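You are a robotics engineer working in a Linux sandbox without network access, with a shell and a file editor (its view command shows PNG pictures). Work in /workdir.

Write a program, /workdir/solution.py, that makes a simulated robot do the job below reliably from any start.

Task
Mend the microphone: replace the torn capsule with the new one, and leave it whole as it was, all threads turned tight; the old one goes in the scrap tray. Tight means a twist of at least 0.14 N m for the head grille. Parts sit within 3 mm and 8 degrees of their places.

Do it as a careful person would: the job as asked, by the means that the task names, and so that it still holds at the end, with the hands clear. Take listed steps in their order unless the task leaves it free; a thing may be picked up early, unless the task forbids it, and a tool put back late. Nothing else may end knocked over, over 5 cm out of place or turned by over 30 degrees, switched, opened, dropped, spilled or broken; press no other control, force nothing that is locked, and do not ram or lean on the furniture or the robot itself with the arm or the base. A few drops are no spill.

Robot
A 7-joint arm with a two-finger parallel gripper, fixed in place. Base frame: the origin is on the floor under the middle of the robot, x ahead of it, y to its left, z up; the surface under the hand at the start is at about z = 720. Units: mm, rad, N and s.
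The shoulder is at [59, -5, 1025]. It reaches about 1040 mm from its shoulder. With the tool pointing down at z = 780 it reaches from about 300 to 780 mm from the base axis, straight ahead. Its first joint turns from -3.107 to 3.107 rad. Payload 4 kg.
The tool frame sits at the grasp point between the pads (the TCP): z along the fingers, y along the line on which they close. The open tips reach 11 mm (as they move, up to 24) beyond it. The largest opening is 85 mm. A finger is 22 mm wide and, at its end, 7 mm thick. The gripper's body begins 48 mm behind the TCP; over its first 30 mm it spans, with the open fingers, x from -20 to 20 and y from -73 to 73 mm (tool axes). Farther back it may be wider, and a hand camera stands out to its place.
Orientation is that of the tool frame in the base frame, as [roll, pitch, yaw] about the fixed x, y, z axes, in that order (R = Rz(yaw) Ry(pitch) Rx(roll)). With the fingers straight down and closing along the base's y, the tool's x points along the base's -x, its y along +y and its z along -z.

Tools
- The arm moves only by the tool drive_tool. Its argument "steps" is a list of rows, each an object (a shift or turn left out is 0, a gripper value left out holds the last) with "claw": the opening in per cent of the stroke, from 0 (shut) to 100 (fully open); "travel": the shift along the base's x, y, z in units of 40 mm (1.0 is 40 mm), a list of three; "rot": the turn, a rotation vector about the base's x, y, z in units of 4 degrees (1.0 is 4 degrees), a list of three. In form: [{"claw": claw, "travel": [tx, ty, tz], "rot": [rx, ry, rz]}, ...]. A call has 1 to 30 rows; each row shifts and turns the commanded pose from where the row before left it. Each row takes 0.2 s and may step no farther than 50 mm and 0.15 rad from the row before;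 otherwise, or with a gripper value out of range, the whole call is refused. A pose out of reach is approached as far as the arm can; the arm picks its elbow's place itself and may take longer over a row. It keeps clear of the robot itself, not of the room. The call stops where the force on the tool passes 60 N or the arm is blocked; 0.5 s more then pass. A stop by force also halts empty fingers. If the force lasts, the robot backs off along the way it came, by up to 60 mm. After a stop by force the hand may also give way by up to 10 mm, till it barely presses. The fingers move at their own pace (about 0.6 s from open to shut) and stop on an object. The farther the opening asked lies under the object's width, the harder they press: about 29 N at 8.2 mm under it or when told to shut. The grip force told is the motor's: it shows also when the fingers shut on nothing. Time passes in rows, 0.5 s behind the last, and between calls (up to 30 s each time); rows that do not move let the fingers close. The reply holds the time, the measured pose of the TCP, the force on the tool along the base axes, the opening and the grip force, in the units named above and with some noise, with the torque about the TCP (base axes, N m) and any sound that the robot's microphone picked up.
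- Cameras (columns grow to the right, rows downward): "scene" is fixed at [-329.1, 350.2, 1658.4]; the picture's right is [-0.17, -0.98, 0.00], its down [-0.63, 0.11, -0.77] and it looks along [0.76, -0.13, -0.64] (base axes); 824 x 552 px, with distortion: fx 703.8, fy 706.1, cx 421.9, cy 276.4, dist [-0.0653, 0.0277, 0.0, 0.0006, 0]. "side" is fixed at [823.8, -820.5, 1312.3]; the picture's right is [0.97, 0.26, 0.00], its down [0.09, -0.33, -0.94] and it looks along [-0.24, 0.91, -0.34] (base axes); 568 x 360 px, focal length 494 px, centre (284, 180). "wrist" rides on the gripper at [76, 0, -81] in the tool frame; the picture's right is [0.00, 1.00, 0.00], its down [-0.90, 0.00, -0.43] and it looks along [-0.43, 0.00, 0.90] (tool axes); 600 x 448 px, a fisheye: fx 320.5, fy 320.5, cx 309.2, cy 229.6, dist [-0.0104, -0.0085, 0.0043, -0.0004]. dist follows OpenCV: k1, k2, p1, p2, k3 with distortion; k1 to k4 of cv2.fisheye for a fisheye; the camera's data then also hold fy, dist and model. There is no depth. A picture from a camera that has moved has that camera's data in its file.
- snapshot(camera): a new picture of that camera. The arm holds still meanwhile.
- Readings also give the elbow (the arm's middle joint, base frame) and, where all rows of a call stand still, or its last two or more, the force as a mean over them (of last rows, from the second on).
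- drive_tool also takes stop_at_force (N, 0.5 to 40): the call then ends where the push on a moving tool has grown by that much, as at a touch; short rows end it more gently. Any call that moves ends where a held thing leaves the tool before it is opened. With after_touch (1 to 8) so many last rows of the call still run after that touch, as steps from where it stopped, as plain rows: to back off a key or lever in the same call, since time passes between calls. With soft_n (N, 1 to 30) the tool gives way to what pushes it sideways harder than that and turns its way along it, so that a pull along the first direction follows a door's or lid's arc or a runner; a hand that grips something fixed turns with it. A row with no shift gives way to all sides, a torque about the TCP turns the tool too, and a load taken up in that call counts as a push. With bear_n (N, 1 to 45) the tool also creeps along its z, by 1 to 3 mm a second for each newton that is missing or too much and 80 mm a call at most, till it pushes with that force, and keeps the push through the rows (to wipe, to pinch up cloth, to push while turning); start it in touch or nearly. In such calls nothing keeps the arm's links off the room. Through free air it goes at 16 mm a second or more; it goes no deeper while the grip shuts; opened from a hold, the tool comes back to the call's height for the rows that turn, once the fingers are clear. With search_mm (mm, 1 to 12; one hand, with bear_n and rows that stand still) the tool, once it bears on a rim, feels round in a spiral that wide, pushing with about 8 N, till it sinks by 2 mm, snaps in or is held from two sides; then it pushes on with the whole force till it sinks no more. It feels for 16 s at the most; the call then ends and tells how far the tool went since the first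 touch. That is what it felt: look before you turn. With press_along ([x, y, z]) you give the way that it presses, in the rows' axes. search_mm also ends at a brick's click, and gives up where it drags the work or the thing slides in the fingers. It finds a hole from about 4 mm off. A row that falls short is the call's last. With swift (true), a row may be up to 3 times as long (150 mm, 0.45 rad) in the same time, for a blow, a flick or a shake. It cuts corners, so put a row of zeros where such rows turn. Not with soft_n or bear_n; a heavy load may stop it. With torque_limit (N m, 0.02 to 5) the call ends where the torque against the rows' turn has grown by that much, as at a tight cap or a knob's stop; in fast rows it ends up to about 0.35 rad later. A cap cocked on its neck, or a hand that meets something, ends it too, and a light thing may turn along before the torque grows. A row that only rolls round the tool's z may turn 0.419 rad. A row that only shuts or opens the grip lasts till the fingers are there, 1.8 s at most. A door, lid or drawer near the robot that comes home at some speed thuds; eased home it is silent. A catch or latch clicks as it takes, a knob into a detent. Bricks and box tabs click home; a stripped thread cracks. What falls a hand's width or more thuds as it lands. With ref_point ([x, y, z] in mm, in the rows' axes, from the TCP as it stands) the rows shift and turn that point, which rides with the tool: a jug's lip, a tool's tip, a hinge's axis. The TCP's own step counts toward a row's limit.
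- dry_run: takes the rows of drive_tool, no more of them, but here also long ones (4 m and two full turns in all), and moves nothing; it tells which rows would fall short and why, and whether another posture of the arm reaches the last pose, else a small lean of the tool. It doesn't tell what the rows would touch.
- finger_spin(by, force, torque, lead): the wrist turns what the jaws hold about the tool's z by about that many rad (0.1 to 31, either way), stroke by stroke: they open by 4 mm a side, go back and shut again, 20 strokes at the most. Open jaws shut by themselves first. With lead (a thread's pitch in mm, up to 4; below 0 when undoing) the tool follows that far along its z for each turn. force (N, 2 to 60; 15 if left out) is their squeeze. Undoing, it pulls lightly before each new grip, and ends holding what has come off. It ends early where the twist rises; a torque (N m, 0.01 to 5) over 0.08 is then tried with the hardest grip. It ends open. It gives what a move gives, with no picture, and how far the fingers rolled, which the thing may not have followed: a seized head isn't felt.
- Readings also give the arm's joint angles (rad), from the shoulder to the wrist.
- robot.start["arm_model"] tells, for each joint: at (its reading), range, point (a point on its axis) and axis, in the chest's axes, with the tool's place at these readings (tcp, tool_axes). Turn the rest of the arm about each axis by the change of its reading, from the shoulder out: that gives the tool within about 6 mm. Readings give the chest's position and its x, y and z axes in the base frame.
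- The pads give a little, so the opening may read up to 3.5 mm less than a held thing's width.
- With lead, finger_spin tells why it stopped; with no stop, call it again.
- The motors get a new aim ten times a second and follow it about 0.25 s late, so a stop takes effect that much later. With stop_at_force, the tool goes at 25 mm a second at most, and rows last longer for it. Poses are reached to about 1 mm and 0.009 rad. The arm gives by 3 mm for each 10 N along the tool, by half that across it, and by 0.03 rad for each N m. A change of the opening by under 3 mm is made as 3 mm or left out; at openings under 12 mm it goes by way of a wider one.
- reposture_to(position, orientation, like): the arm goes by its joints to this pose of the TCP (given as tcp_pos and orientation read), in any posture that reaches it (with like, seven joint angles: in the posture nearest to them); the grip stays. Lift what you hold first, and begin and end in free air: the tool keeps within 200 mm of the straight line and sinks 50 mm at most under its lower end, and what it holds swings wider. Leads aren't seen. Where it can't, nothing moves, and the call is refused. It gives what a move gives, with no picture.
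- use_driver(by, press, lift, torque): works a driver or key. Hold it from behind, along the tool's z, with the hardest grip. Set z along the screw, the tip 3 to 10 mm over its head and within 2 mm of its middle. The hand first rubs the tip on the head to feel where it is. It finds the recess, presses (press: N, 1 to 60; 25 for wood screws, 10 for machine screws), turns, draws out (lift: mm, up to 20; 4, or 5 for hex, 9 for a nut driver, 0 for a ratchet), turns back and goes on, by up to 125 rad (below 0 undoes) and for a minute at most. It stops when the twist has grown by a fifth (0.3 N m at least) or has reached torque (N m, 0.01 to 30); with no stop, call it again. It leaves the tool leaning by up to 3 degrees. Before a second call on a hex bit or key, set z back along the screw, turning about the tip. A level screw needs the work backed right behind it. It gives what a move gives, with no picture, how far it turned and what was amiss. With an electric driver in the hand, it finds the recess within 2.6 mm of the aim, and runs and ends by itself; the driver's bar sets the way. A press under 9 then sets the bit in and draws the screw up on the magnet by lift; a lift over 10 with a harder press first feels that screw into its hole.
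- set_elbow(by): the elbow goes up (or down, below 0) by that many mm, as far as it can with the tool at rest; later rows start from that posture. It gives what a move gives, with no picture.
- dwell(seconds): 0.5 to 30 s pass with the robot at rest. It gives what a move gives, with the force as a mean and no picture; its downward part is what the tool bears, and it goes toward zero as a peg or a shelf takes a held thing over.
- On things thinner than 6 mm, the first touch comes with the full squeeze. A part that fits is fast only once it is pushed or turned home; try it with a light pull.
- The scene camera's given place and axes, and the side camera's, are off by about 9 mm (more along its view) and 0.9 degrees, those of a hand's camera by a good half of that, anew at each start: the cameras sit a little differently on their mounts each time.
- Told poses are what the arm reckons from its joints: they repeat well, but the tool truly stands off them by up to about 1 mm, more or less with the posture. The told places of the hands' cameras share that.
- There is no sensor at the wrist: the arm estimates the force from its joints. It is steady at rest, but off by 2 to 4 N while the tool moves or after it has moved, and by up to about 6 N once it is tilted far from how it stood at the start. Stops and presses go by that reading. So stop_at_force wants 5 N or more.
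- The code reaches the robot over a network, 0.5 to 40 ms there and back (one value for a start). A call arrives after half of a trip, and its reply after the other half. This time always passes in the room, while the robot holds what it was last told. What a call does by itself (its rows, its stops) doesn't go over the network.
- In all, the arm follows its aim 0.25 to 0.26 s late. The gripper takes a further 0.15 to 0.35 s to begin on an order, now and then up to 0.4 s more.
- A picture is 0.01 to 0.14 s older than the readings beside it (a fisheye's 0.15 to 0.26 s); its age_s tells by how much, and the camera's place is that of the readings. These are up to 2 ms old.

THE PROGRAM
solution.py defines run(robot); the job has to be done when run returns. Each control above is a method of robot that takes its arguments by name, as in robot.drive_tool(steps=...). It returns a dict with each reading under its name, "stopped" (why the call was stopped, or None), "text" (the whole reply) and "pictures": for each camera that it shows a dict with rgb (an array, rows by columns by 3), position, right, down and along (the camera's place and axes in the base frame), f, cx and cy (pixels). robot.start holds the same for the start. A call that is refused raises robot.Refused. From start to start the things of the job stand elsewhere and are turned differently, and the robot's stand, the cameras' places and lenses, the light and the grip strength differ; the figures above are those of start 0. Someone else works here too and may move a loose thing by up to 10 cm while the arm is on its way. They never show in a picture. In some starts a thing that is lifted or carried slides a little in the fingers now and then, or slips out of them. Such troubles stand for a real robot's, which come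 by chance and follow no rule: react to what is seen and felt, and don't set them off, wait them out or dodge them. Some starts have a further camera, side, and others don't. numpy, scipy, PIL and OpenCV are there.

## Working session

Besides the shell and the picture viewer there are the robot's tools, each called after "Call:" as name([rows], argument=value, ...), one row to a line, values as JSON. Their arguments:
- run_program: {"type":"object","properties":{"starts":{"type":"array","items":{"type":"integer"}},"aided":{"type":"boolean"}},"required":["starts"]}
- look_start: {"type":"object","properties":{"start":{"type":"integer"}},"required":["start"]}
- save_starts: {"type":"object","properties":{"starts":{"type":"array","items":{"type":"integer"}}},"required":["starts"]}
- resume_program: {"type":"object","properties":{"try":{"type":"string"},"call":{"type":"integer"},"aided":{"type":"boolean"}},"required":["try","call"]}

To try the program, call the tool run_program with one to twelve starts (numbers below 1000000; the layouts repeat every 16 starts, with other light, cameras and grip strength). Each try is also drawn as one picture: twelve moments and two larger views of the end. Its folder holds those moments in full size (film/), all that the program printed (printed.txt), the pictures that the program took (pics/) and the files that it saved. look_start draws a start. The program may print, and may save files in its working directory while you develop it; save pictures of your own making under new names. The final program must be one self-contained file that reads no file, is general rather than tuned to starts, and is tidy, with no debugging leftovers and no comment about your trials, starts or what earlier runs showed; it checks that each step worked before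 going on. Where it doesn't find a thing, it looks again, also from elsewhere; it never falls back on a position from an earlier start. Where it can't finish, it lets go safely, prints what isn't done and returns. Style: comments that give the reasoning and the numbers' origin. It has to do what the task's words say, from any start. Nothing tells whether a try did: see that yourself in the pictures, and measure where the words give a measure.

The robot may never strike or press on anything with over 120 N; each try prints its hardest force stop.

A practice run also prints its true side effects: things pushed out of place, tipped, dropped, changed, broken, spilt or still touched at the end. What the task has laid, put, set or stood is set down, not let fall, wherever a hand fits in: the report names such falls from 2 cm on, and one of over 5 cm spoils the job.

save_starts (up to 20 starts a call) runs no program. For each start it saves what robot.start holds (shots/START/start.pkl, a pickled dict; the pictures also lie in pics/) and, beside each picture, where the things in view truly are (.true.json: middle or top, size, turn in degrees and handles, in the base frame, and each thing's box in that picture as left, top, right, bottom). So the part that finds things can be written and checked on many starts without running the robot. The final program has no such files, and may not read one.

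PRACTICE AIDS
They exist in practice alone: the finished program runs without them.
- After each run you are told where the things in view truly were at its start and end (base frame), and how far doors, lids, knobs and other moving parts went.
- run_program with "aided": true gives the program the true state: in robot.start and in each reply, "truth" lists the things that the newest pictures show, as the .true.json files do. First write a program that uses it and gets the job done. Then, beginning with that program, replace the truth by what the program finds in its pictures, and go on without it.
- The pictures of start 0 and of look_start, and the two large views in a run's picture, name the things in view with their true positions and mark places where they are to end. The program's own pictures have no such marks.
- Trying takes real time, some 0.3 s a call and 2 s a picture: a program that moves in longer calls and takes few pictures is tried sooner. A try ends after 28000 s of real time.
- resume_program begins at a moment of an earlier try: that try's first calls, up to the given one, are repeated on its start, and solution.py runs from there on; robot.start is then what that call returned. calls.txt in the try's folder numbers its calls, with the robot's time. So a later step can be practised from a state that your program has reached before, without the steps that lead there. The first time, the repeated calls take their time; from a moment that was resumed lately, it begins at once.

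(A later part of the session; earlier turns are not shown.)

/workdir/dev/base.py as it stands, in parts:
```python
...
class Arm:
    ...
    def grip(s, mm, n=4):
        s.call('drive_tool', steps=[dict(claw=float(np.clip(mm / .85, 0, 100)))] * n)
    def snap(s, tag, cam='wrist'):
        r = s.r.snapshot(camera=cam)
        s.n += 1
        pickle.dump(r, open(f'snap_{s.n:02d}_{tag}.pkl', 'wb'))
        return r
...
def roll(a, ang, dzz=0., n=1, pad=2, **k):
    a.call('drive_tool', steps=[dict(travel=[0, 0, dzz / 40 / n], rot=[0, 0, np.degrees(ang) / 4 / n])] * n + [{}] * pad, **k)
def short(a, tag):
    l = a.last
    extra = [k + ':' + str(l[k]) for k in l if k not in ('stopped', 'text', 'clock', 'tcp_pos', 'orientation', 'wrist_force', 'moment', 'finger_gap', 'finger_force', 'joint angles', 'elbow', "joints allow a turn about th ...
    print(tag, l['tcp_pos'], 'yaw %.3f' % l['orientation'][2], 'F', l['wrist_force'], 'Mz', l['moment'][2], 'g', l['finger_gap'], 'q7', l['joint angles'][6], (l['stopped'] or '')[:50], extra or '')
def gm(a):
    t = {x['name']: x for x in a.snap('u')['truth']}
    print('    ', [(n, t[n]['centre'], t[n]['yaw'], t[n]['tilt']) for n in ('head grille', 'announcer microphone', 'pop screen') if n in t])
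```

```bash
cd /workdir; head -42 runs/017_start0/printed.txt | cut -c1-110; tail -3 runs/017_start0/calls.txt; grep -il "crack\|click" runs/*/printed.txt; ls runs/017_start0 | head -30
```

```text
grip [568.2, 199.9, 883.2] yaw 2.847 F [-0.6, 0.1, -0.7] Mz -0.03 g 53.5 q7 1.71  
 cw [568.1, 199.9, 883.1] yaw 2.603 F [-0.6, -0.7, -0.3] Mz 0.08 g 53.5 q7 1.48  
 cw [568.1, 199.9, 883.0] yaw 2.347 F [0.0, -0.5, -0.1] Mz 0.17 g 53.5 q7 1.232  
 cw [568.1, 199.9, 883.0] yaw 2.101 F [-0.2, -0.1, -0.5] Mz 0.07 g 53.5 q7 1.004  
 cw [568.0, 199.9, 882.9] yaw 1.853 F [0.0, -1.5, 0.2] Mz 0.12 g 53.5 q7 0.768  
 cw [568.0, 199.9, 882.8] yaw 1.599 F [-0.1, -1.0, 0.6] Mz 0.23 g 53.5 q7 0.524  
 cw [567.9, 199.9, 882.8] yaw 1.347 F [-1.1, -1.0, -0.6] Mz 0.21 g 53.5 q7 0.295  
     [('head grille', [568.0, 200.0, 875.0], -154.0, 0), ('announcer microphone', [568.0, 200.0, 795.0], -45.0
 s [567.9, 199.9, 882.8] yaw 1.302 F [-1.2, -0.5, -0.3] Mz 0.23 g 53.5 q7 0.253  
 s [567.9, 199.9, 882.7] yaw 1.253 F [-1.5, -0.1, -0.6] Mz 0.19 g 53.5 q7 0.209  
     -159.0 -45.0 [568.0, 200.0, 795.0]
 s [567.9, 199.9, 882.7] yaw 1.201 F [-0.6, 0.2, -0.3] Mz 0.2 g 53.5 q7 0.154  
 s [567.9, 199.9, 882.7] yaw 1.150 F [-0.5, 0.6, 0.0] Mz 0.15 g 53.5 q7 0.108  
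     -165.0 -45.0 [568.0, 200.0, 795.0]
 s [567.9, 199.9, 882.7] yaw 1.098 F [-0.7, 0.0, 0.1] Mz 0.2 g 53.5 q7 0.063  
 s [567.9, 199.9, 882.7] yaw 1.051 F [-0.7, -0.4, -0.3] Mz 0.14 g 53.5 q7 0.019  
     -171.0 -45.0 [568.0, 200.0, 795.0]
 s [567.9, 199.9, 882.7] yaw 1.002 F [-0.2, 0.0, -0.1] Mz 0.14 g 53.5 q7 -0.024  
 s [567.9, 199.9, 882.7] yaw 0.953 F [0.2, 0.2, 0.0] Mz 0.12 g 53.5 q7 -0.07  
     -176.0 -45.0 [568.0, 200.0, 795.0]
 s [567.9, 199.9, 882.7] yaw 0.902 F [0.1, 0.1, -0.6] Mz 0.15 g 53.5 q7 -0.113  
 s [567.9, 199.9, 882.7] yaw 0.850 F [0.3, 0.8, -1.8] Mz 0.12 g 53.5 q7 -0.171  
     178.0 -45.0 [568.0, 200.0, 795.0]
 s [567.9, 199.9, 882.7] yaw 0.806 F [0.2, 0.0, -2.4] Mz 0.13 g 53.5 q7 -0.209  
 s [567.8, 199.9, 882.6] yaw 0.750 F [-0.3, -0.5, -3.4] Mz 0.05 g 53.5 q7 -0.262  
     172.0 -45.0 [568.0, 200.0, 795.0]
 s [567.8, 199.9, 882.6] yaw 0.703 F [-0.4, -0.8, -3.1] Mz 0.06 g 53.5 q7 -0.302  
 s [567.8, 200.0, 882.6] yaw 0.648 F [-1.0, -0.4, -3.3] Mz 0.07 g 53.5 q7 -0.353  
     166.0 -45.0 [568.0, 200.0, 795.0]
 s [567.8, 200.0, 882.6] yaw 0.602 F [-0.7, -0.6, -3.1] Mz 0.11 g 53.5 q7 -0.393  
 s [567.8, 199.8, 882.8] yaw 0.553 F [-0.7, -0.8, -3.0] Mz 0.13 g 53.5 q7 -0.436  
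     161.0 -45.0 [568.0, 200.0, 795.0]
 s [567.8, 199.8, 882.8] yaw 0.499 F [-0.1, -0.7, -3.2] Mz 0.21 g 53.5 q7 -0.485  
 s [567.8, 199.8, 882.8] yaw 0.455 F [-0.4, -1.4, -3.1] Mz 0.24 g 53.5 q7 -0.524  
     155.0 -45.0 [568.0, 200.0, 795.0]
 s [567.9, 199.8, 882.8] yaw 0.400 F [-0.1, -0.8, -3.7] Mz 0.25 g 53.5 q7 -0.586  
 s [567.9, 199.8, 882.8] yaw 0.351 F [-0.6, -0.9, -3.7] Mz 0.24 g 53.5 q7 -0.628  
     149.0 -45.0 [568.0, 200.0, 795.0]
 s [567.9, 199.8, 882.8] yaw 0.307 F [-0.7, -0.9, -3.9] Mz 0.19 g 53.5 q7 -0.667  
 s [567.9, 199.8, 882.8] yaw 0.257 F [-1.1, -0.2, -3.4] Mz 0.26 g 53.5 q7 -0.71  
     144.0 -45.0 [568.0, 200.0, 795.0]
 s [567.9, 199.8, 882.8] yaw 0.204 F [-1.2, 0.2, -3.8] Mz 0.19 g 53.5 q7 -0.759  
253 364.6 s snapshot
254 367.1 s drive_tool
255 367.1 s snapshot
calls.txt
film
film.png
pics
printed.txt
snap_01_u.pkl
snap_02_u.pkl
snap_03_u.pkl
snap_04_u.pkl
snap_05_u.pkl
snap_06_u.pkl
snap_07_u.pkl
snap_08_u.pkl
snap_09_u.pkl
snap_10_u.pkl
snap_11_u.pkl
snap_12_u.pkl
snap_13_u.pkl
snap_14_u.pkl
snap_15_u.pkl
snap_16_u.pkl
snap_17_u.pkl
snap_18_u.pkl
snap_19_u.pkl
snap_20_u.pkl
solution.py
```

```bash
cd /workdir; cat > dev/e1.py <<'EOF'
def yy(a):
    t = {x['name']: x for x in a.snap('u')['truth']}
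    print('    ', t['head grille']['yaw'], t['announcer microphone']['yaw'], t['announcer microphone']['centre'])
def run(robot):
    a = Arm(robot)
    a.last = robot.dwell(seconds=0.5)
    roll(a, 1.0, 0, 4)
    a.grip(60); a.grip(45); short(a, 'grip')
    for i in range(12):
        roll(a, 0.03); short(a, ' u')
        if i % 3 == 2: yy(a)
    roll(a, 0.6, 0.14, 6); short(a, ' u'); yy(a)
    roll(a, -1.5, -0.3, 30, torque_limit=0.5); short(a, ' lim'); yy(a)
    print(a.last['text'])
    a.last = robot.dwell(seconds=1); short(a, 'dwell')
    for i in range(8):
        roll(a, -0.04); short(a, ' o')
        if i % 2 == 1: yy(a)
    a.grip(66); short(a, 'open'); gm(a)
EOF
cat dev/base.py dev/e1.py > solution.py
```

```text
(no output)
```

Call:
resume_program(try="017_start0", call=255, aided=true)

```text
start 0: the program crashed; ended at 389 s after 23 calls; force stops 0; side effects: mic grille is still touched; picture: runs/018_start0/film.png
truly, at the start (base frame, mm): capsule middle [653.0, 73.0, 761.0], turned -45.0 degrees; head grille middle [568.0, 200.0, 875.0], turned -45.0 degrees; scrap tray top [469.0, 363.0, 736.0], turned -45.0 degrees; announcer microphone middle [568.0, 200.0, 795.0], turned -45.0 degrees; blue work board middle [547.0, 179.0, 733.0], turned -45.0 degrees
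truly, at the end (base frame, mm): capsule middle [653.0, 73.0, 761.0], turned -45.0 degrees; head grille middle [568.0, 200.0, 875.0], turned 169.0 degrees; scrap tray top [469.0, 363.0, 736.0], turned -45.0 degrees; announcer microphone middle [568.0, 200.0, 795.0], turned -46.0 degrees; blue work board middle [547.0, 179.0, 733.0], turned -45.0 degrees; scrap tray middle [469.0, 363.0, 743.0], turned -45.0 degrees; microphone leaflet middle [721.0, 433.0, 853.0], turned -38.0 degrees; red synthesiser plug middle [887.0, -51.0, 727.0], turned -45.0 degrees
grip [567.9, 200.0, 883.4] yaw 0.553 F [-0.7, -0.4, -1.2] Mz 0.09 g 53.9 q7 -0.452  
 u [567.9, 200.0, 883.4] yaw 0.572 F [-1.3, -0.4, -1.2] Mz -0.19 g 53.9 q7 -0.433  
 u [567.9, 199.9, 883.4] yaw 0.604 F [-1.2, 0.1, -1.0] Mz -0.19 g 53.9 q7 -0.403  
 u [567.9, 199.9, 883.4] yaw 0.634 F [-1.5, -0.3, -1.5] Mz -0.17 g 53.9 q7 -0.377  
     119.0 -46.0 [568.0, 200.0, 795.0]
 u [567.9, 199.9, 883.4] yaw 0.669 F [-1.2, -0.2, -1.5] Mz -0.15 g 53.9 q7 -0.342  
 u [568.0, 199.9, 883.4] yaw 0.698 F [-1.1, 0.1, -1.4] Mz -0.16 g 53.9 q7 -0.316  
 u [568.0, 199.9, 883.4] yaw 0.726 F [-1.4, 0.3, -1.4] Mz -0.2 g 53.9 q7 -0.288  
     124.0 -46.0 [568.0, 200.0, 795.0]
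 u [568.0, 199.9, 883.4] yaw 0.756 F [-0.9, -0.1, -1.0] Mz -0.17 g 53.9 q7 -0.26  
 u [568.0, 199.9, 883.4] yaw 0.787 F [-0.7, -0.4, -0.9] Mz -0.1 g 53.9 q7 -0.243  
 u [568.0, 199.9, 883.5] yaw 0.817 F [-0.5, -0.1, -1.0] Mz -0.11 g 53.9 q7 -0.213  
     129.0 -46.0 [568.0, 200.0, 795.0]
 u [568.0, 199.9, 883.5] yaw 0.852 F [-0.6, 0.0, -1.1] Mz -0.12 g 53.9 q7 -0.182  
 u [568.0, 199.9, 883.5] yaw 0.880 F [-0.7, 0.4, -0.9] Mz -0.04 g 53.9 q7 -0.155  
 u [568.0, 199.9, 883.5] yaw 0.911 F [-0.8, 0.2, -1.4] Mz 0.0 g 53.9 q7 -0.124  
     135.0 -46.0 [568.0, 200.0, 795.0]
 u [568.1, 199.9, 883.6] yaw 1.510 F [0.7, -1.0, 0.3] Mz 0.16 g 53.9 q7 0.436  
     169.0 -46.0 [568.0, 200.0, 795.0]
Traceback (most recent call last):
  File "solution.py", line 78, in run
    roll(a, -1.5, -0.3, 30, torque_limit=0.5); short(a, ' lim'); yy(a)
    ~~~~^^^^^^^^^^^^^^^^^^^^^^^^^^^^^^^^^^^^^
  File "solution.py", line 58, in roll
    a.call('drive_tool', steps=[dict(travel=[0, 0, dzz / 40 / n], rot=[0, 0, np.degrees(ang) / 4 / n])] * n + [{}] * pad, **k)
    ~~~~~~^^^^^^^^^^^^^^^^^^^^^^^^^^^^^^^^^^^^^^^^^^^^^^^^^^^^^^^^^^^^^^^^^^^^^^^^^^^^^^^^^^^^^^^^^^^^^^^^^^^^^^^^^^^^^^^^^^^^
  File "solution.py", line 20, in call
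    s.last = getattr(s.r, name)(**k); return s.last
             ~~~~~~~~~~~~~~~~~~^^^^^
Refused: the rows must be a list of 1 to 30 entries
```

```bash
cd /workdir; head -24 runs/018_start0/printed.txt | cut -c1-210
```

```text
grip [567.9, 200.0, 883.4] yaw 0.553 F [-0.7, -0.4, -1.2] Mz 0.09 g 53.9 q7 -0.452  
 u [567.9, 200.0, 883.4] yaw 0.572 F [-1.3, -0.4, -1.2] Mz -0.19 g 53.9 q7 -0.433  
 u [567.9, 199.9, 883.4] yaw 0.604 F [-1.2, 0.1, -1.0] Mz -0.19 g 53.9 q7 -0.403  
 u [567.9, 199.9, 883.4] yaw 0.634 F [-1.5, -0.3, -1.5] Mz -0.17 g 53.9 q7 -0.377  
     119.0 -46.0 [568.0, 200.0, 795.0]
 u [567.9, 199.9, 883.4] yaw 0.669 F [-1.2, -0.2, -1.5] Mz -0.15 g 53.9 q7 -0.342  
 u [568.0, 199.9, 883.4] yaw 0.698 F [-1.1, 0.1, -1.4] Mz -0.16 g 53.9 q7 -0.316  
 u [568.0, 199.9, 883.4] yaw 0.726 F [-1.4, 0.3, -1.4] Mz -0.2 g 53.9 q7 -0.288  
     124.0 -46.0 [568.0, 200.0, 795.0]
 u [568.0, 199.9, 883.4] yaw 0.756 F [-0.9, -0.1, -1.0] Mz -0.17 g 53.9 q7 -0.26  
 u [568.0, 199.9, 883.4] yaw 0.787 F [-0.7, -0.4, -0.9] Mz -0.1 g 53.9 q7 -0.243  
 u [568.0, 199.9, 883.5] yaw 0.817 F [-0.5, -0.1, -1.0] Mz -0.11 g 53.9 q7 -0.213  
     129.0 -46.0 [568.0, 200.0, 795.0]
 u [568.0, 199.9, 883.5] yaw 0.852 F [-0.6, 0.0, -1.1] Mz -0.12 g 53.9 q7 -0.182  
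 u [568.0, 199.9, 883.5] yaw 0.880 F [-0.7, 0.4, -0.9] Mz -0.04 g 53.9 q7 -0.155  
 u [568.0, 199.9, 883.5] yaw 0.911 F [-0.8, 0.2, -1.4] Mz 0.0 g 53.9 q7 -0.124  
     135.0 -46.0 [568.0, 200.0, 795.0]
 u [568.1, 199.9, 883.6] yaw 1.510 F [0.7, -1.0, 0.3] Mz 0.16 g 53.9 q7 0.436  
     169.0 -46.0 [568.0, 200.0, 795.0]
Traceback (most recent call last):
```

```bash
cd /workdir; cat > dev/e1.py <<'EOF'
def yy(a):
    t = {x['name']: x for x in a.snap('u')['truth']}
    print('    ', t['head grille']['yaw'], t['announcer microphone']['yaw'], t['announcer microphone']['centre'])
def run(robot):
    a = Arm(robot)
    a.last = robot.dwell(seconds=0.5)
    roll(a, -1.4, -0.3, 28, torque_limit=0.5); short(a, ' lim'); yy(a)
    print(a.last['text'][:600])
    a.last = robot.dwell(seconds=1); short(a, 'dwell')
    for i in range(10):
        roll(a, -0.04); short(a, ' o')
        if i % 2 == 1: yy(a)
    a.grip(66); short(a, 'open'); gm(a)
EOF
cat dev/base.py dev/e1.py > solution.py; tail -3 runs/018_start0/calls.txt
```

```text
275 386.6 s snapshot
276 388.7 s drive_tool
277 388.7 s snapshot
```

Call:
resume_program(try="018_start0", call=277, aided=true)

```text
start 0: the program ran to its end; ended at 409 s after 21 calls; force stops 0; side effects: none; picture: runs/019_start0/film.png
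truly, at the start (base frame, mm): capsule middle [653.0, 73.0, 761.0], turned -45.0 degrees; head grille middle [568.0, 200.0, 875.0], turned -45.0 degrees; scrap tray top [469.0, 363.0, 736.0], turned -45.0 degrees; announcer microphone middle [568.0, 200.0, 795.0], turned -45.0 degrees; blue work board middle [547.0, 179.0, 733.0], turned -45.0 degrees
truly, at the end (base frame, mm): capsule middle [653.0, 73.0, 761.0], turned -45.0 degrees; head grille middle [568.0, 200.0, 875.0], turned 114.0 degrees; scrap tray top [469.0, 363.0, 736.0], turned -45.0 degrees; announcer microphone middle [568.0, 200.0, 795.0], turned -46.0 degrees; blue work board middle [547.0, 179.0, 733.0], turned -45.0 degrees; scrap tray middle [469.0, 363.0, 743.0], turned -45.0 degrees; microphone leaflet middle [721.0, 433.0, 853.0], turned -38.0 degrees; red synthesiser plug middle [887.0, -51.0, 727.0], turned -45.0 degrees
 lim [568.5, 200.3, 883.3] yaw 0.539 F [-0.6, -0.2, -0.6] Mz -0.06 g 53.9 q7 -0.459 stopped in row 21: the torque grew by the amount a ['stopped in row 21:the torque grew by the amount asked; the commanded pose is now the measured one']
     115.0 -46.0 [568.0, 200.0, 795.0]
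clock: 394.4
tcp_pos: [568.5, 200.3, 883.3]
orientation: [-3.142, -0.002, 0.539]
wrist_force: [-0.6, -0.2, -0.6]
moment: [0.02, -0.42, -0.06]
finger_gap: 53.9
finger_force: 29.5
joint angles: [-0.148, 0.995, -1.14, 1.354, 0.901, 1.342, -0.459]
elbow: [405.0, -61.1, 1259.2]
joints allow a turn about the tool's z of: [3.84, -3.665]
chest position: [0.1, -0.0, 1024.8]
chest axes: [[1.0, 0.0, 0.0], [0.0, 1.0, 0.0], [0.0, 0.0, 1.0]]
stopped in row 21: the torque grew by the amount asked; the commanded pose is now the measured one
dwell [568.5, 200.3, 883.3] yaw 0.539 F [-0.2, -0.4, -0.5] Mz -0.08 g 53.9 q7 -0.459  
 o [568.5, 200.3, 883.3] yaw 0.524 F [-0.7, -1.1, -0.3] Mz 0.75 g 53.9 q7 -0.473  
 o [568.0, 200.0, 883.3] yaw 0.476 F [-2.7, -1.4, -0.4] Mz 0.67 g 54.2 q7 -0.513  
     114.0 -46.0 [568.0, 200.0, 795.0]
 o [568.7, 200.1, 883.4] yaw 0.436 F [0.3, -0.7, -0.2] Mz 0.61 g 54.2 q7 -0.55  
 o [568.1, 200.0, 883.4] yaw 0.398 F [-1.5, -1.4, 0.0] Mz 0.5 g 54.2 q7 -0.585  
     114.0 -46.0 [568.0, 200.0, 795.0]
 o [568.4, 200.0, 883.4] yaw 0.354 F [0.0, -0.4, -0.2] Mz 0.3 g 54.2 q7 -0.623  
 o [567.6, 199.8, 883.4] yaw 0.309 F [-2.1, -1.4, -0.2] Mz 0.31 g 53.9 q7 -0.661  
     114.0 -46.0 [568.0, 200.0, 795.0]
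 o [568.4, 200.0, 883.5] yaw 0.267 F [0.6, -0.3, -0.4] Mz 0.17 g 53.5 q7 -0.698  
 o [568.0, 199.9, 883.5] yaw 0.225 F [-1.5, -1.5, -0.2] Mz 0.21 g 53.2 q7 -0.744  
     114.0 -46.0 [568.0, 200.0, 795.0]
 o [568.2, 199.9, 883.6] yaw 0.183 F [0.1, -0.4, 0.1] Mz 0.2 g 52.8 q7 -0.78  
 o [567.7, 199.9, 883.6] yaw 0.157 F [-1.7, -1.1, -0.1] Mz 0.7 g 52.5 q7 -0.803  
     114.0 -46.0 [568.0, 200.0, 795.0]
open [568.5, 199.8, 883.7] yaw 0.139 F [-1.7, -0.2, -0.1] Mz 0.21 g 66.1 q7 -0.817  
     [('head grille', [568.0, 200.0, 875.0], 114.0, 0), ('announcer microphone', [568.0, 200.0, 795.0], -46.0, 0)]
```

```bash
cd /workdir; cat dev/mont.py; for r in 002 003 005 006 007 008 010; do echo $r; ls runs/${r}_start0/snap* | xargs -n1 basename | tr '\n' ' '; echo; ls runs/${r}_start0/pics | grep png | tr '\n' ' '; echo; done
```

```text
import sys
from PIL import Image, ImageDraw
def mont(files, out, cols=3, scale=1.0, crop=None):
    ims=[Image.open(f).convert('RGB') for f in files]
    if crop: ims=[i.crop(crop) for i in ims]
    ims=[i.resize((int(i.width*scale),int(i.height*scale)),Image.LANCZOS) for i in ims]
    w=max(i.width for i in ims);h=max(i.height for i in ims)
    M=Image.new('RGB',(w*min(cols,len(ims)),h*((len(ims)+cols-1)//cols)))
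    for k,i in enumerate(ims):
        ImageDraw.Draw(i).text((4,4),'/'.join(files[k].split('/')[-3::2]),fill=(0,255,0))
        M.paste(i,((k%cols)*w,(k//cols)*h))
    M.save(out)
if __name__=='__main__':
    import argparse
    p=argparse.ArgumentParser();p.add_argument('files',nargs='+');p.add_argument('-o',default='v/a.png');p.add_argument('-c',type=int,default=3);p.add_argument('-s',type=float,default=1);p.add_argument('-k',default=None)
    a=p.parse_args();mont(a.files,a.o,a.c,a.s,tuple(map(int,a.k.split(','))) if a.k else None)
002
snap_01_g.pkl snap_02_g.pkl snap_03_c.pkl snap_04_c.pkl snap_05_g.pkl snap_06_g.pkl 
000_scene.png 000_side.png 000_wrist.png 002_wrist.png 004_wrist.png 008_wrist.png 010_wrist.png 015_wrist.png 018_wrist.png 
003
snap_01_g.pkl snap_02_g.pkl snap_03_g.pkl snap_04_g.pkl snap_05_g.pkl 
000_scene.png 000_side.png 000_wrist.png 003_wrist.png 007_wrist.png 010_wrist.png 013_wrist.png 016_wrist.png 
005
snap_01_u.pkl snap_02_u.pkl snap_03_u.pkl snap_04_u.pkl snap_05_s.pkl snap_06_s.pkl snap_07_held.pkl snap_08_parked.pkl snap_09_foam.pkl snap_10_foam.pkl snap_11_s.pkl snap_12_s.pkl 
037_wrist.png 040_wrist.png 042_wrist.png 044_wrist.png 045_scene.png 046_side.png 049_wrist.png 053_wrist.png 056_wrist.png 058_wrist.png 059_scene.png 060_side.png 
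006
snap_01_o.pkl snap_02_u.pkl snap_03_u.pkl snap_04_held.pkl snap_05_parked.pkl snap_06_foam.pkl snap_07_foam.pkl snap_08_foam.pkl snap_09_foam.pkl snap_10_foam.pkl snap_11_foam.pkl snap_12_s.pkl snap_13_s.pkl 
062_wrist.png 072_wrist.png 076_wrist.png 079_wrist.png 084_wrist.png 086_wrist.png 088_wrist.png 090_wrist.png 092_wrist.png 095_wrist.png 097_wrist.png 098_scene.png 099_side.png 
007
snap_01_o.pkl snap_02_o.pkl snap_03_u.pkl snap_04_u.pkl snap_05_u.pkl snap_06_held.pkl snap_07_held.pkl snap_08_held.pkl snap_09_parked.pkl snap_10_sock.pkl snap_11_sock.pkl snap_12_sock.pkl snap_13_sock.pkl 
098_wrist.png 103_wrist.png 106_wrist.png 118_wrist.png 120_wrist.png 123_wrist.png 127_wrist.png 129_wrist.png 131_wrist.png 133_wrist.png 138_wrist.png 140_wrist.png 144_wrist.png 146_wrist.png 
008
snap_01_o.pkl snap_02_o.pkl snap_03_o.pkl snap_04_u.pkl snap_05_u.pkl snap_06_u.pkl snap_07_u.pkl snap_08_u.pkl snap_09_u.pkl 
155_wrist.png 158_wrist.png 161_wrist.png 169_wrist.png 171_wrist.png 172_scene.png 173_side.png 177_wrist.png 194_wrist.png 
010
snap_01_u.pkl snap_02_u.pkl snap_03_u.pkl snap_04_u.pkl snap_05_u.pkl 
240_wrist.png 254_wrist.png 265_wrist.png 271_wrist.png 281_wrist.png 295_wrist.png 
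```

```bash
cd /workdir; python3 dev/mont.py runs/002_start0/pics/002_wrist.png runs/002_start0/pics/008_wrist.png runs/003_start0/pics/010_wrist.png runs/005_start0/pics/049_wrist.png runs/006_start0/pics/086_wrist.png runs/007_start0/pics/129_wrist.png runs/007_start0/pics/140_wrist.png runs/008_start0/pics/161_wrist.png runs/008_start0/pics/171_wrist.png -c 3 -s 1
```

```text
(no output)
```

View /workdir/v/a.png

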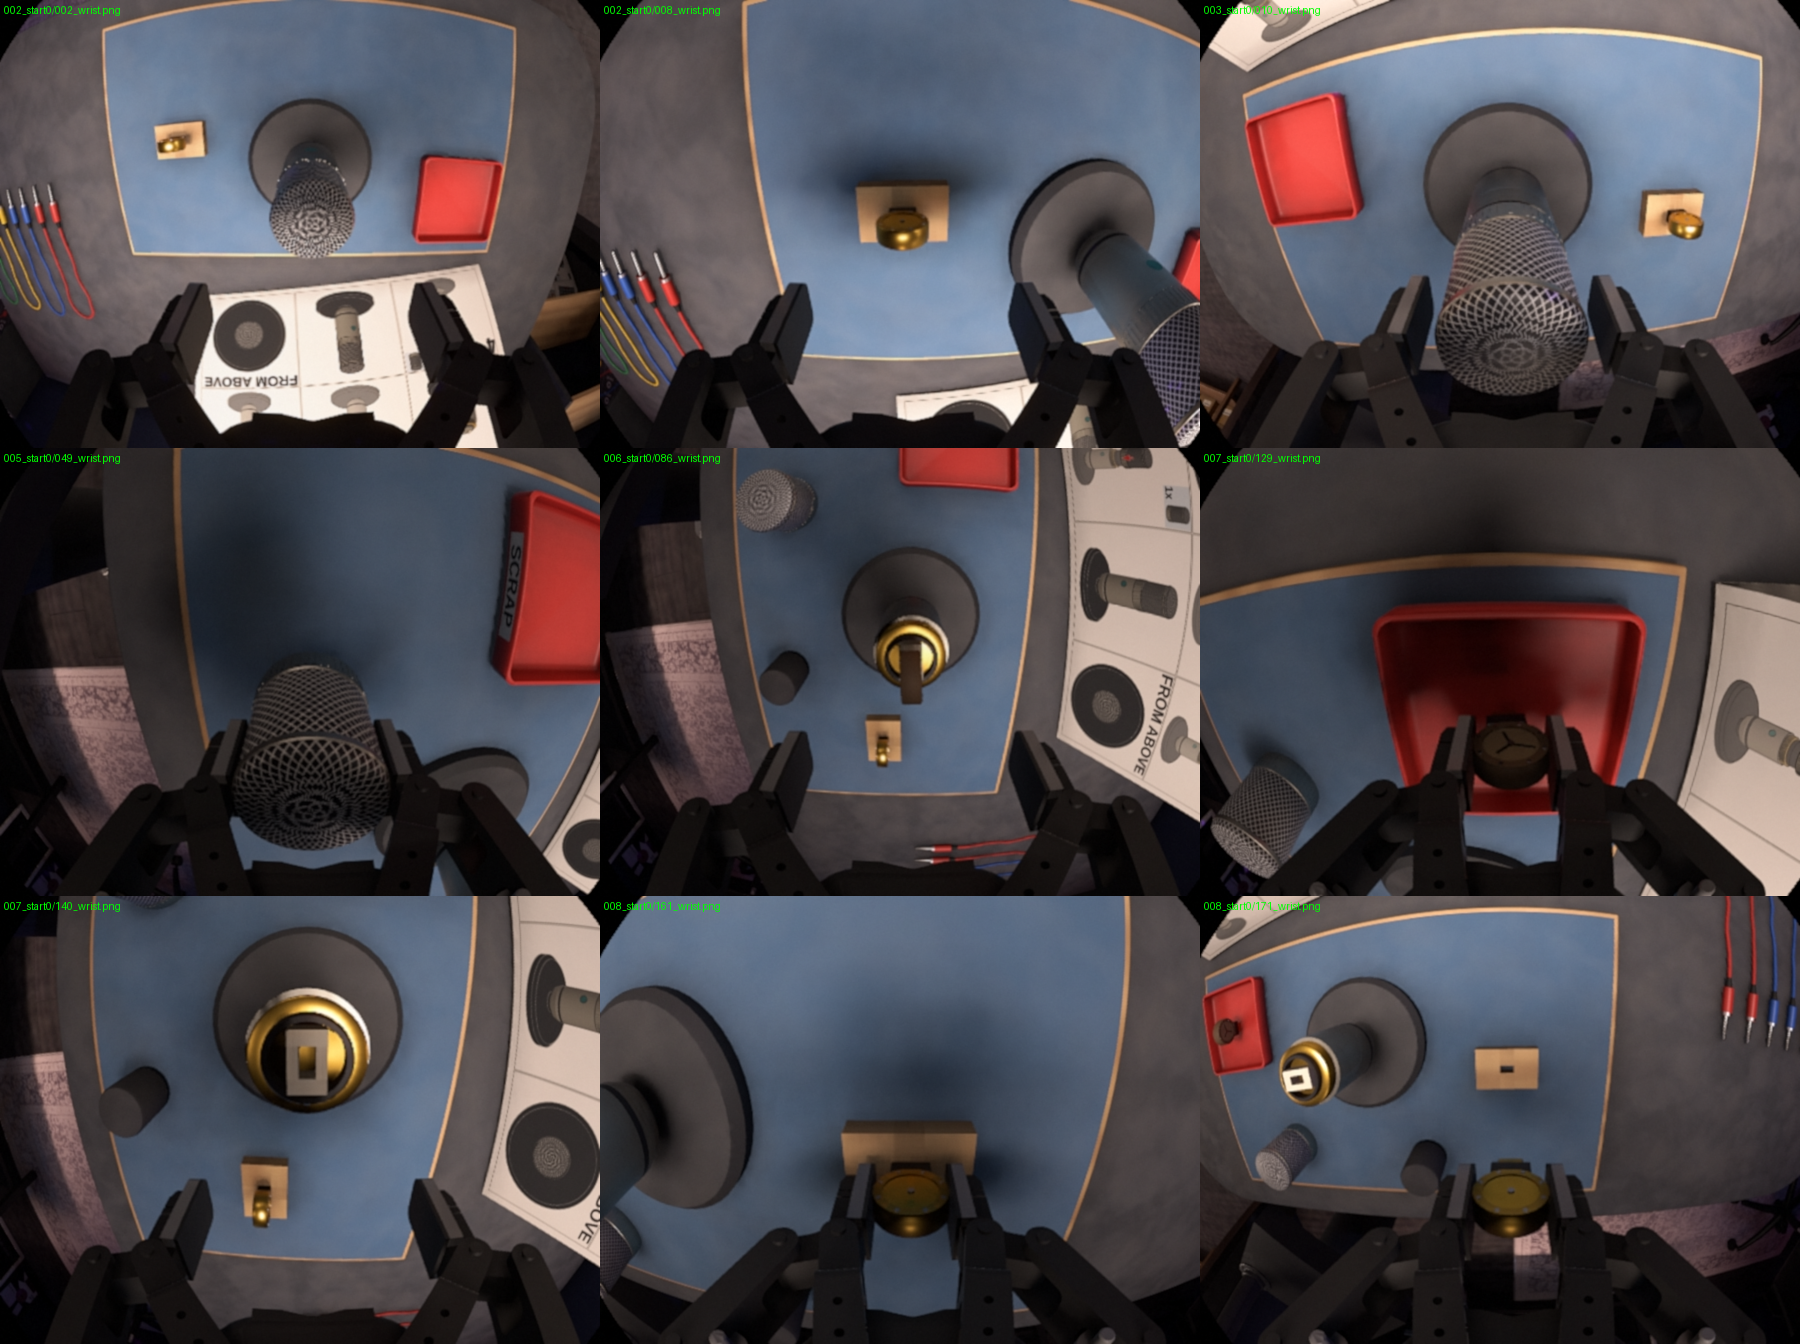

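```bash
cd /workdir; df -h . | tail -1; du -sh runs; python3 - <<'EOF'
import pickle
s=pickle.load(open('shots/0/start.pkl','rb'))
for k,v in s.items():
    if k=='pictures':
        for c,p in v.items(): print(c,{a:(b if a!='rgb' else b.shape) for a,b in p.items()})
    elif k in('text',): pass
    else: print(k, str(v)[:900])
r=pickle.load(open('runs/008_start0/snap_04_u.pkl','rb'))
for t in r['truth']: print(t)
EOF
```

```text
/dev/vda        252G  1.7G   80G   3% /
245M	runs
stopped None
clock 0.0
tcp_pos [437.4, 140.2, 1132.0]
orientation [-3.141, 0.0, -3.142]
wrist_force [0.0, 0.0, 0.0]
moment [0.0, 0.0, 0.0]
finger_gap 85.0
finger_force 0.0
joint angles [-0.171, 0.286, -0.737, 1.323, 0.19, 1.606, 2.604]
elbow [172.0, -26.0, 1430.1]
chest position [0.1, -0.0, 1024.8]
chest axes [[1.0, 0.0002, 0.0], [-0.0002, 1.0, 0.0], [0.0, 0.0, 1.0]]
scene {'position': array([-329.1,  350.2, 1658.4]), 'right': array([-0.1734, -0.9849,  0.    ]), 'down': array([-0.6284,  0.1106, -0.77  ]), 'along': array([ 0.7583, -0.1335, -0.6381]), 'f': 703.8, 'cx': 421.9, 'cy': 276.4, 'fy': 706.1, 'dist': array([-0.0653,  0.0277,  0.    ,  0.0006,  0.    ]), 'model': 'radial', 'age_s': 0.022, 'rgb': (552, 824, 3)}
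wrist {'position': array([ 360.5,  140.2, 1213.2]), 'right': array([-1.7e-03,  1.0e+00,  1.0e-04]), 'down': array([0.9037, 0.0015, 0.4282]), 'along': array([ 4.282e-01,  7.000e-04, -9.037e-01]), 'f': 320.5, 'cx': 309.2, 'cy': 229.6, 'fy': 320.5, 'dist': array([-0.0104, -0.0085,  0.0043, -0.0004]), 'model': 'fisheye', 'age_s': 0.204, 'rgb': (448, 600, 3)}
side {'position': array([ 823.8, -820.5, 1312.3]), 'right': array([0.9656, 0.26  , 0.    ]), 'down': array([ 0.088 , -0.3268, -0.941 ]), 'along': array([-0.2447,  0.9086, -0.3384]), 'f': 494.5, 'cx': 284.0, 'cy': 180.0, 'age_s': 0.029, 'rgb': (360, 568, 3)}
arm_model {'at': [-0.17139, 0.28554, -0.73705, 1.32209, 0.19076, 1.60588, 2.60351], 'range': [[-3.05433, 3.05433], [-2.19911, 2.19911], [-3.05433, 3.05433], [0.03491, 2.53073], [-3.05433, 3.05433], [-2.04204, 2.04204], [-3.05433, 3.05433]], 'point': [[60.0, 0.0, -128.4], [59.1, -5.3, 0.0], [116.4, -21.7, 201.9], [171.5, -26.4, 404.9], [347.1, 85.8, 413.2], [437.9, 140.2, 416.8], [437.7, 140.2, 249.4]], 'axis': [[0.0, 0.0, 1.0], [0.1705, 0.9854, 0.0], [-0.2775, 0.048, -0.9595], [-0.5092, 0.8396, 0.1893], [-0.8579, -0.5126, -0.034], [-0.5129, 0.8584, -0.0003], [0.0009, 0.0008, 1.0]], 'slides': [False, False, False, False, False, False, False], 'tcp': [437.5, 140.1, 107.3], 'tool_axes': [[-1.0, -0.0005, 0.0009], [-0.0005, 1.0, -0.0008], [-0.0009, -0.0008, -1.0]]}
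{'name': 'capsule', 'centre': [653.0, 72.0, 773.0], 'size': [32.0, 12.0, 46.0], 'yaw': -45.0, 'tilt': 0, 'foot_top_z': [750.0, 795.0]}
{'name': 'pop screen', 'centre': [515.0, 63.0, 758.0], 'size': [42.0, 42.0, 53.0], 'yaw': -42.0, 'tilt': 0, 'foot_top_z': [732.0, 785.0]}
{'name': 'head grille', 'centre': [400.0, 201.0, 768.0], 'size': [55.0, 55.0, 73.0], 'yaw': 162.0, 'tilt': 0, 'foot_top_z': [732.0, 805.0]}
{'name': 'torn capsule', 'centre': [470.0, 362.0, 759.0], 'size': [32.0, 12.0, 46.0], 'yaw': 45.0, 'tilt': 0, 'foot_top_z': [736.0, 781.0]}
{'name': 'scrap tray', 'top': [469.0, 363.0, 736.0], 'size': [100.0, 100.0], 'yaw': -45.0}
{'name': 'announcer microphone', 'centre': [569.0, 201.0, 795.0], 'size': [140.0, 140.0, 126.0], 'yaw': -42.0, 'tilt': 0, 'foot_top_z': [732.0, 858.0]}
{'name': 'blue work board', 'centre': [547.0, 179.0, 733.0], 'size': [520.0, 320.0, 26.0], 'yaw': -45.0, 'tilt': 0, 'foot_top_z': [720.0, 746.0]}
{'name': 'red synthesiser plug', 'centre': [887.0, -51.0, 727.0], 'size': [14.0, 14.0, 76.0], 'yaw': -45.0, 'tilt': 90, 'foot_top_z': [720.0, 734.0]}
{'name': 'red synthesiser plug', 'centre': [917.0, -81.0, 727.0], 'size': [14.0, 14.0, 76.0], 'yaw': -45.0, 'tilt': 90, 'foot_top_z': [720.0, 734.0]}
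{'name': 'scrap tray', 'centre': [469.0, 363.0, 743.0], 'size': [110.0, 110.0, 22.0], 'yaw': -45.0, 'tilt': 0, 'foot_top_z': [732.0, 754.0]}
{'name': 'blue synthesiser plug', 'centre': [947.0, -111.0, 727.0], 'size': [14.0, 14.0, 76.0], 'yaw': -45.0, 'tilt': 90, 'foot_top_z': [720.0, 734.0]}
{'name': 'red synthesiser lead', 'centre': [1000.0, 32.0, 723.0], 'corners': [[1072.0, 76.0, 722.0], [1051.0, 102.0, 722.0], [914.0, -25.0, 727.0], [943.0, -55.0, 727.0]], 'top_z': 727.0}
{'name': 'microphone leaflet', 'centre': [721.0, 433.0, 853.0], 'size': [420.0, 193.0, 265.0], 'yaw': -38.0, 'tilt': 0, 'foot_top_z': [720.0, 985.0]}
{'name': 'blue synthesiser plug', 'centre': [977.0, -140.0, 727.0], 'size': [14.0, 14.0, 76.0], 'yaw': -45.0, 'tilt': 90, 'foot_top_z': [720.0, 734.0]}
{'name': 'blue synthesiser lead', 'centre': [1060.0, -27.0, 723.0], 'corners': [[1003.0, -114.0, 727.0], [1132.0, 28.0, 722.0], [1116.0, 46.0, 722.0], [973.0, -85.0, 727.0]], 'top_z': 727.0}
{'name': 'yellow synthesiser plug', 'centre': [1006.0, -170.0, 727.0], 'size': [14.0, 14.0, 76.0], 'yaw': -45.0, 'tilt': 90, 'foot_top_z': [720.0, 734.0]}
```

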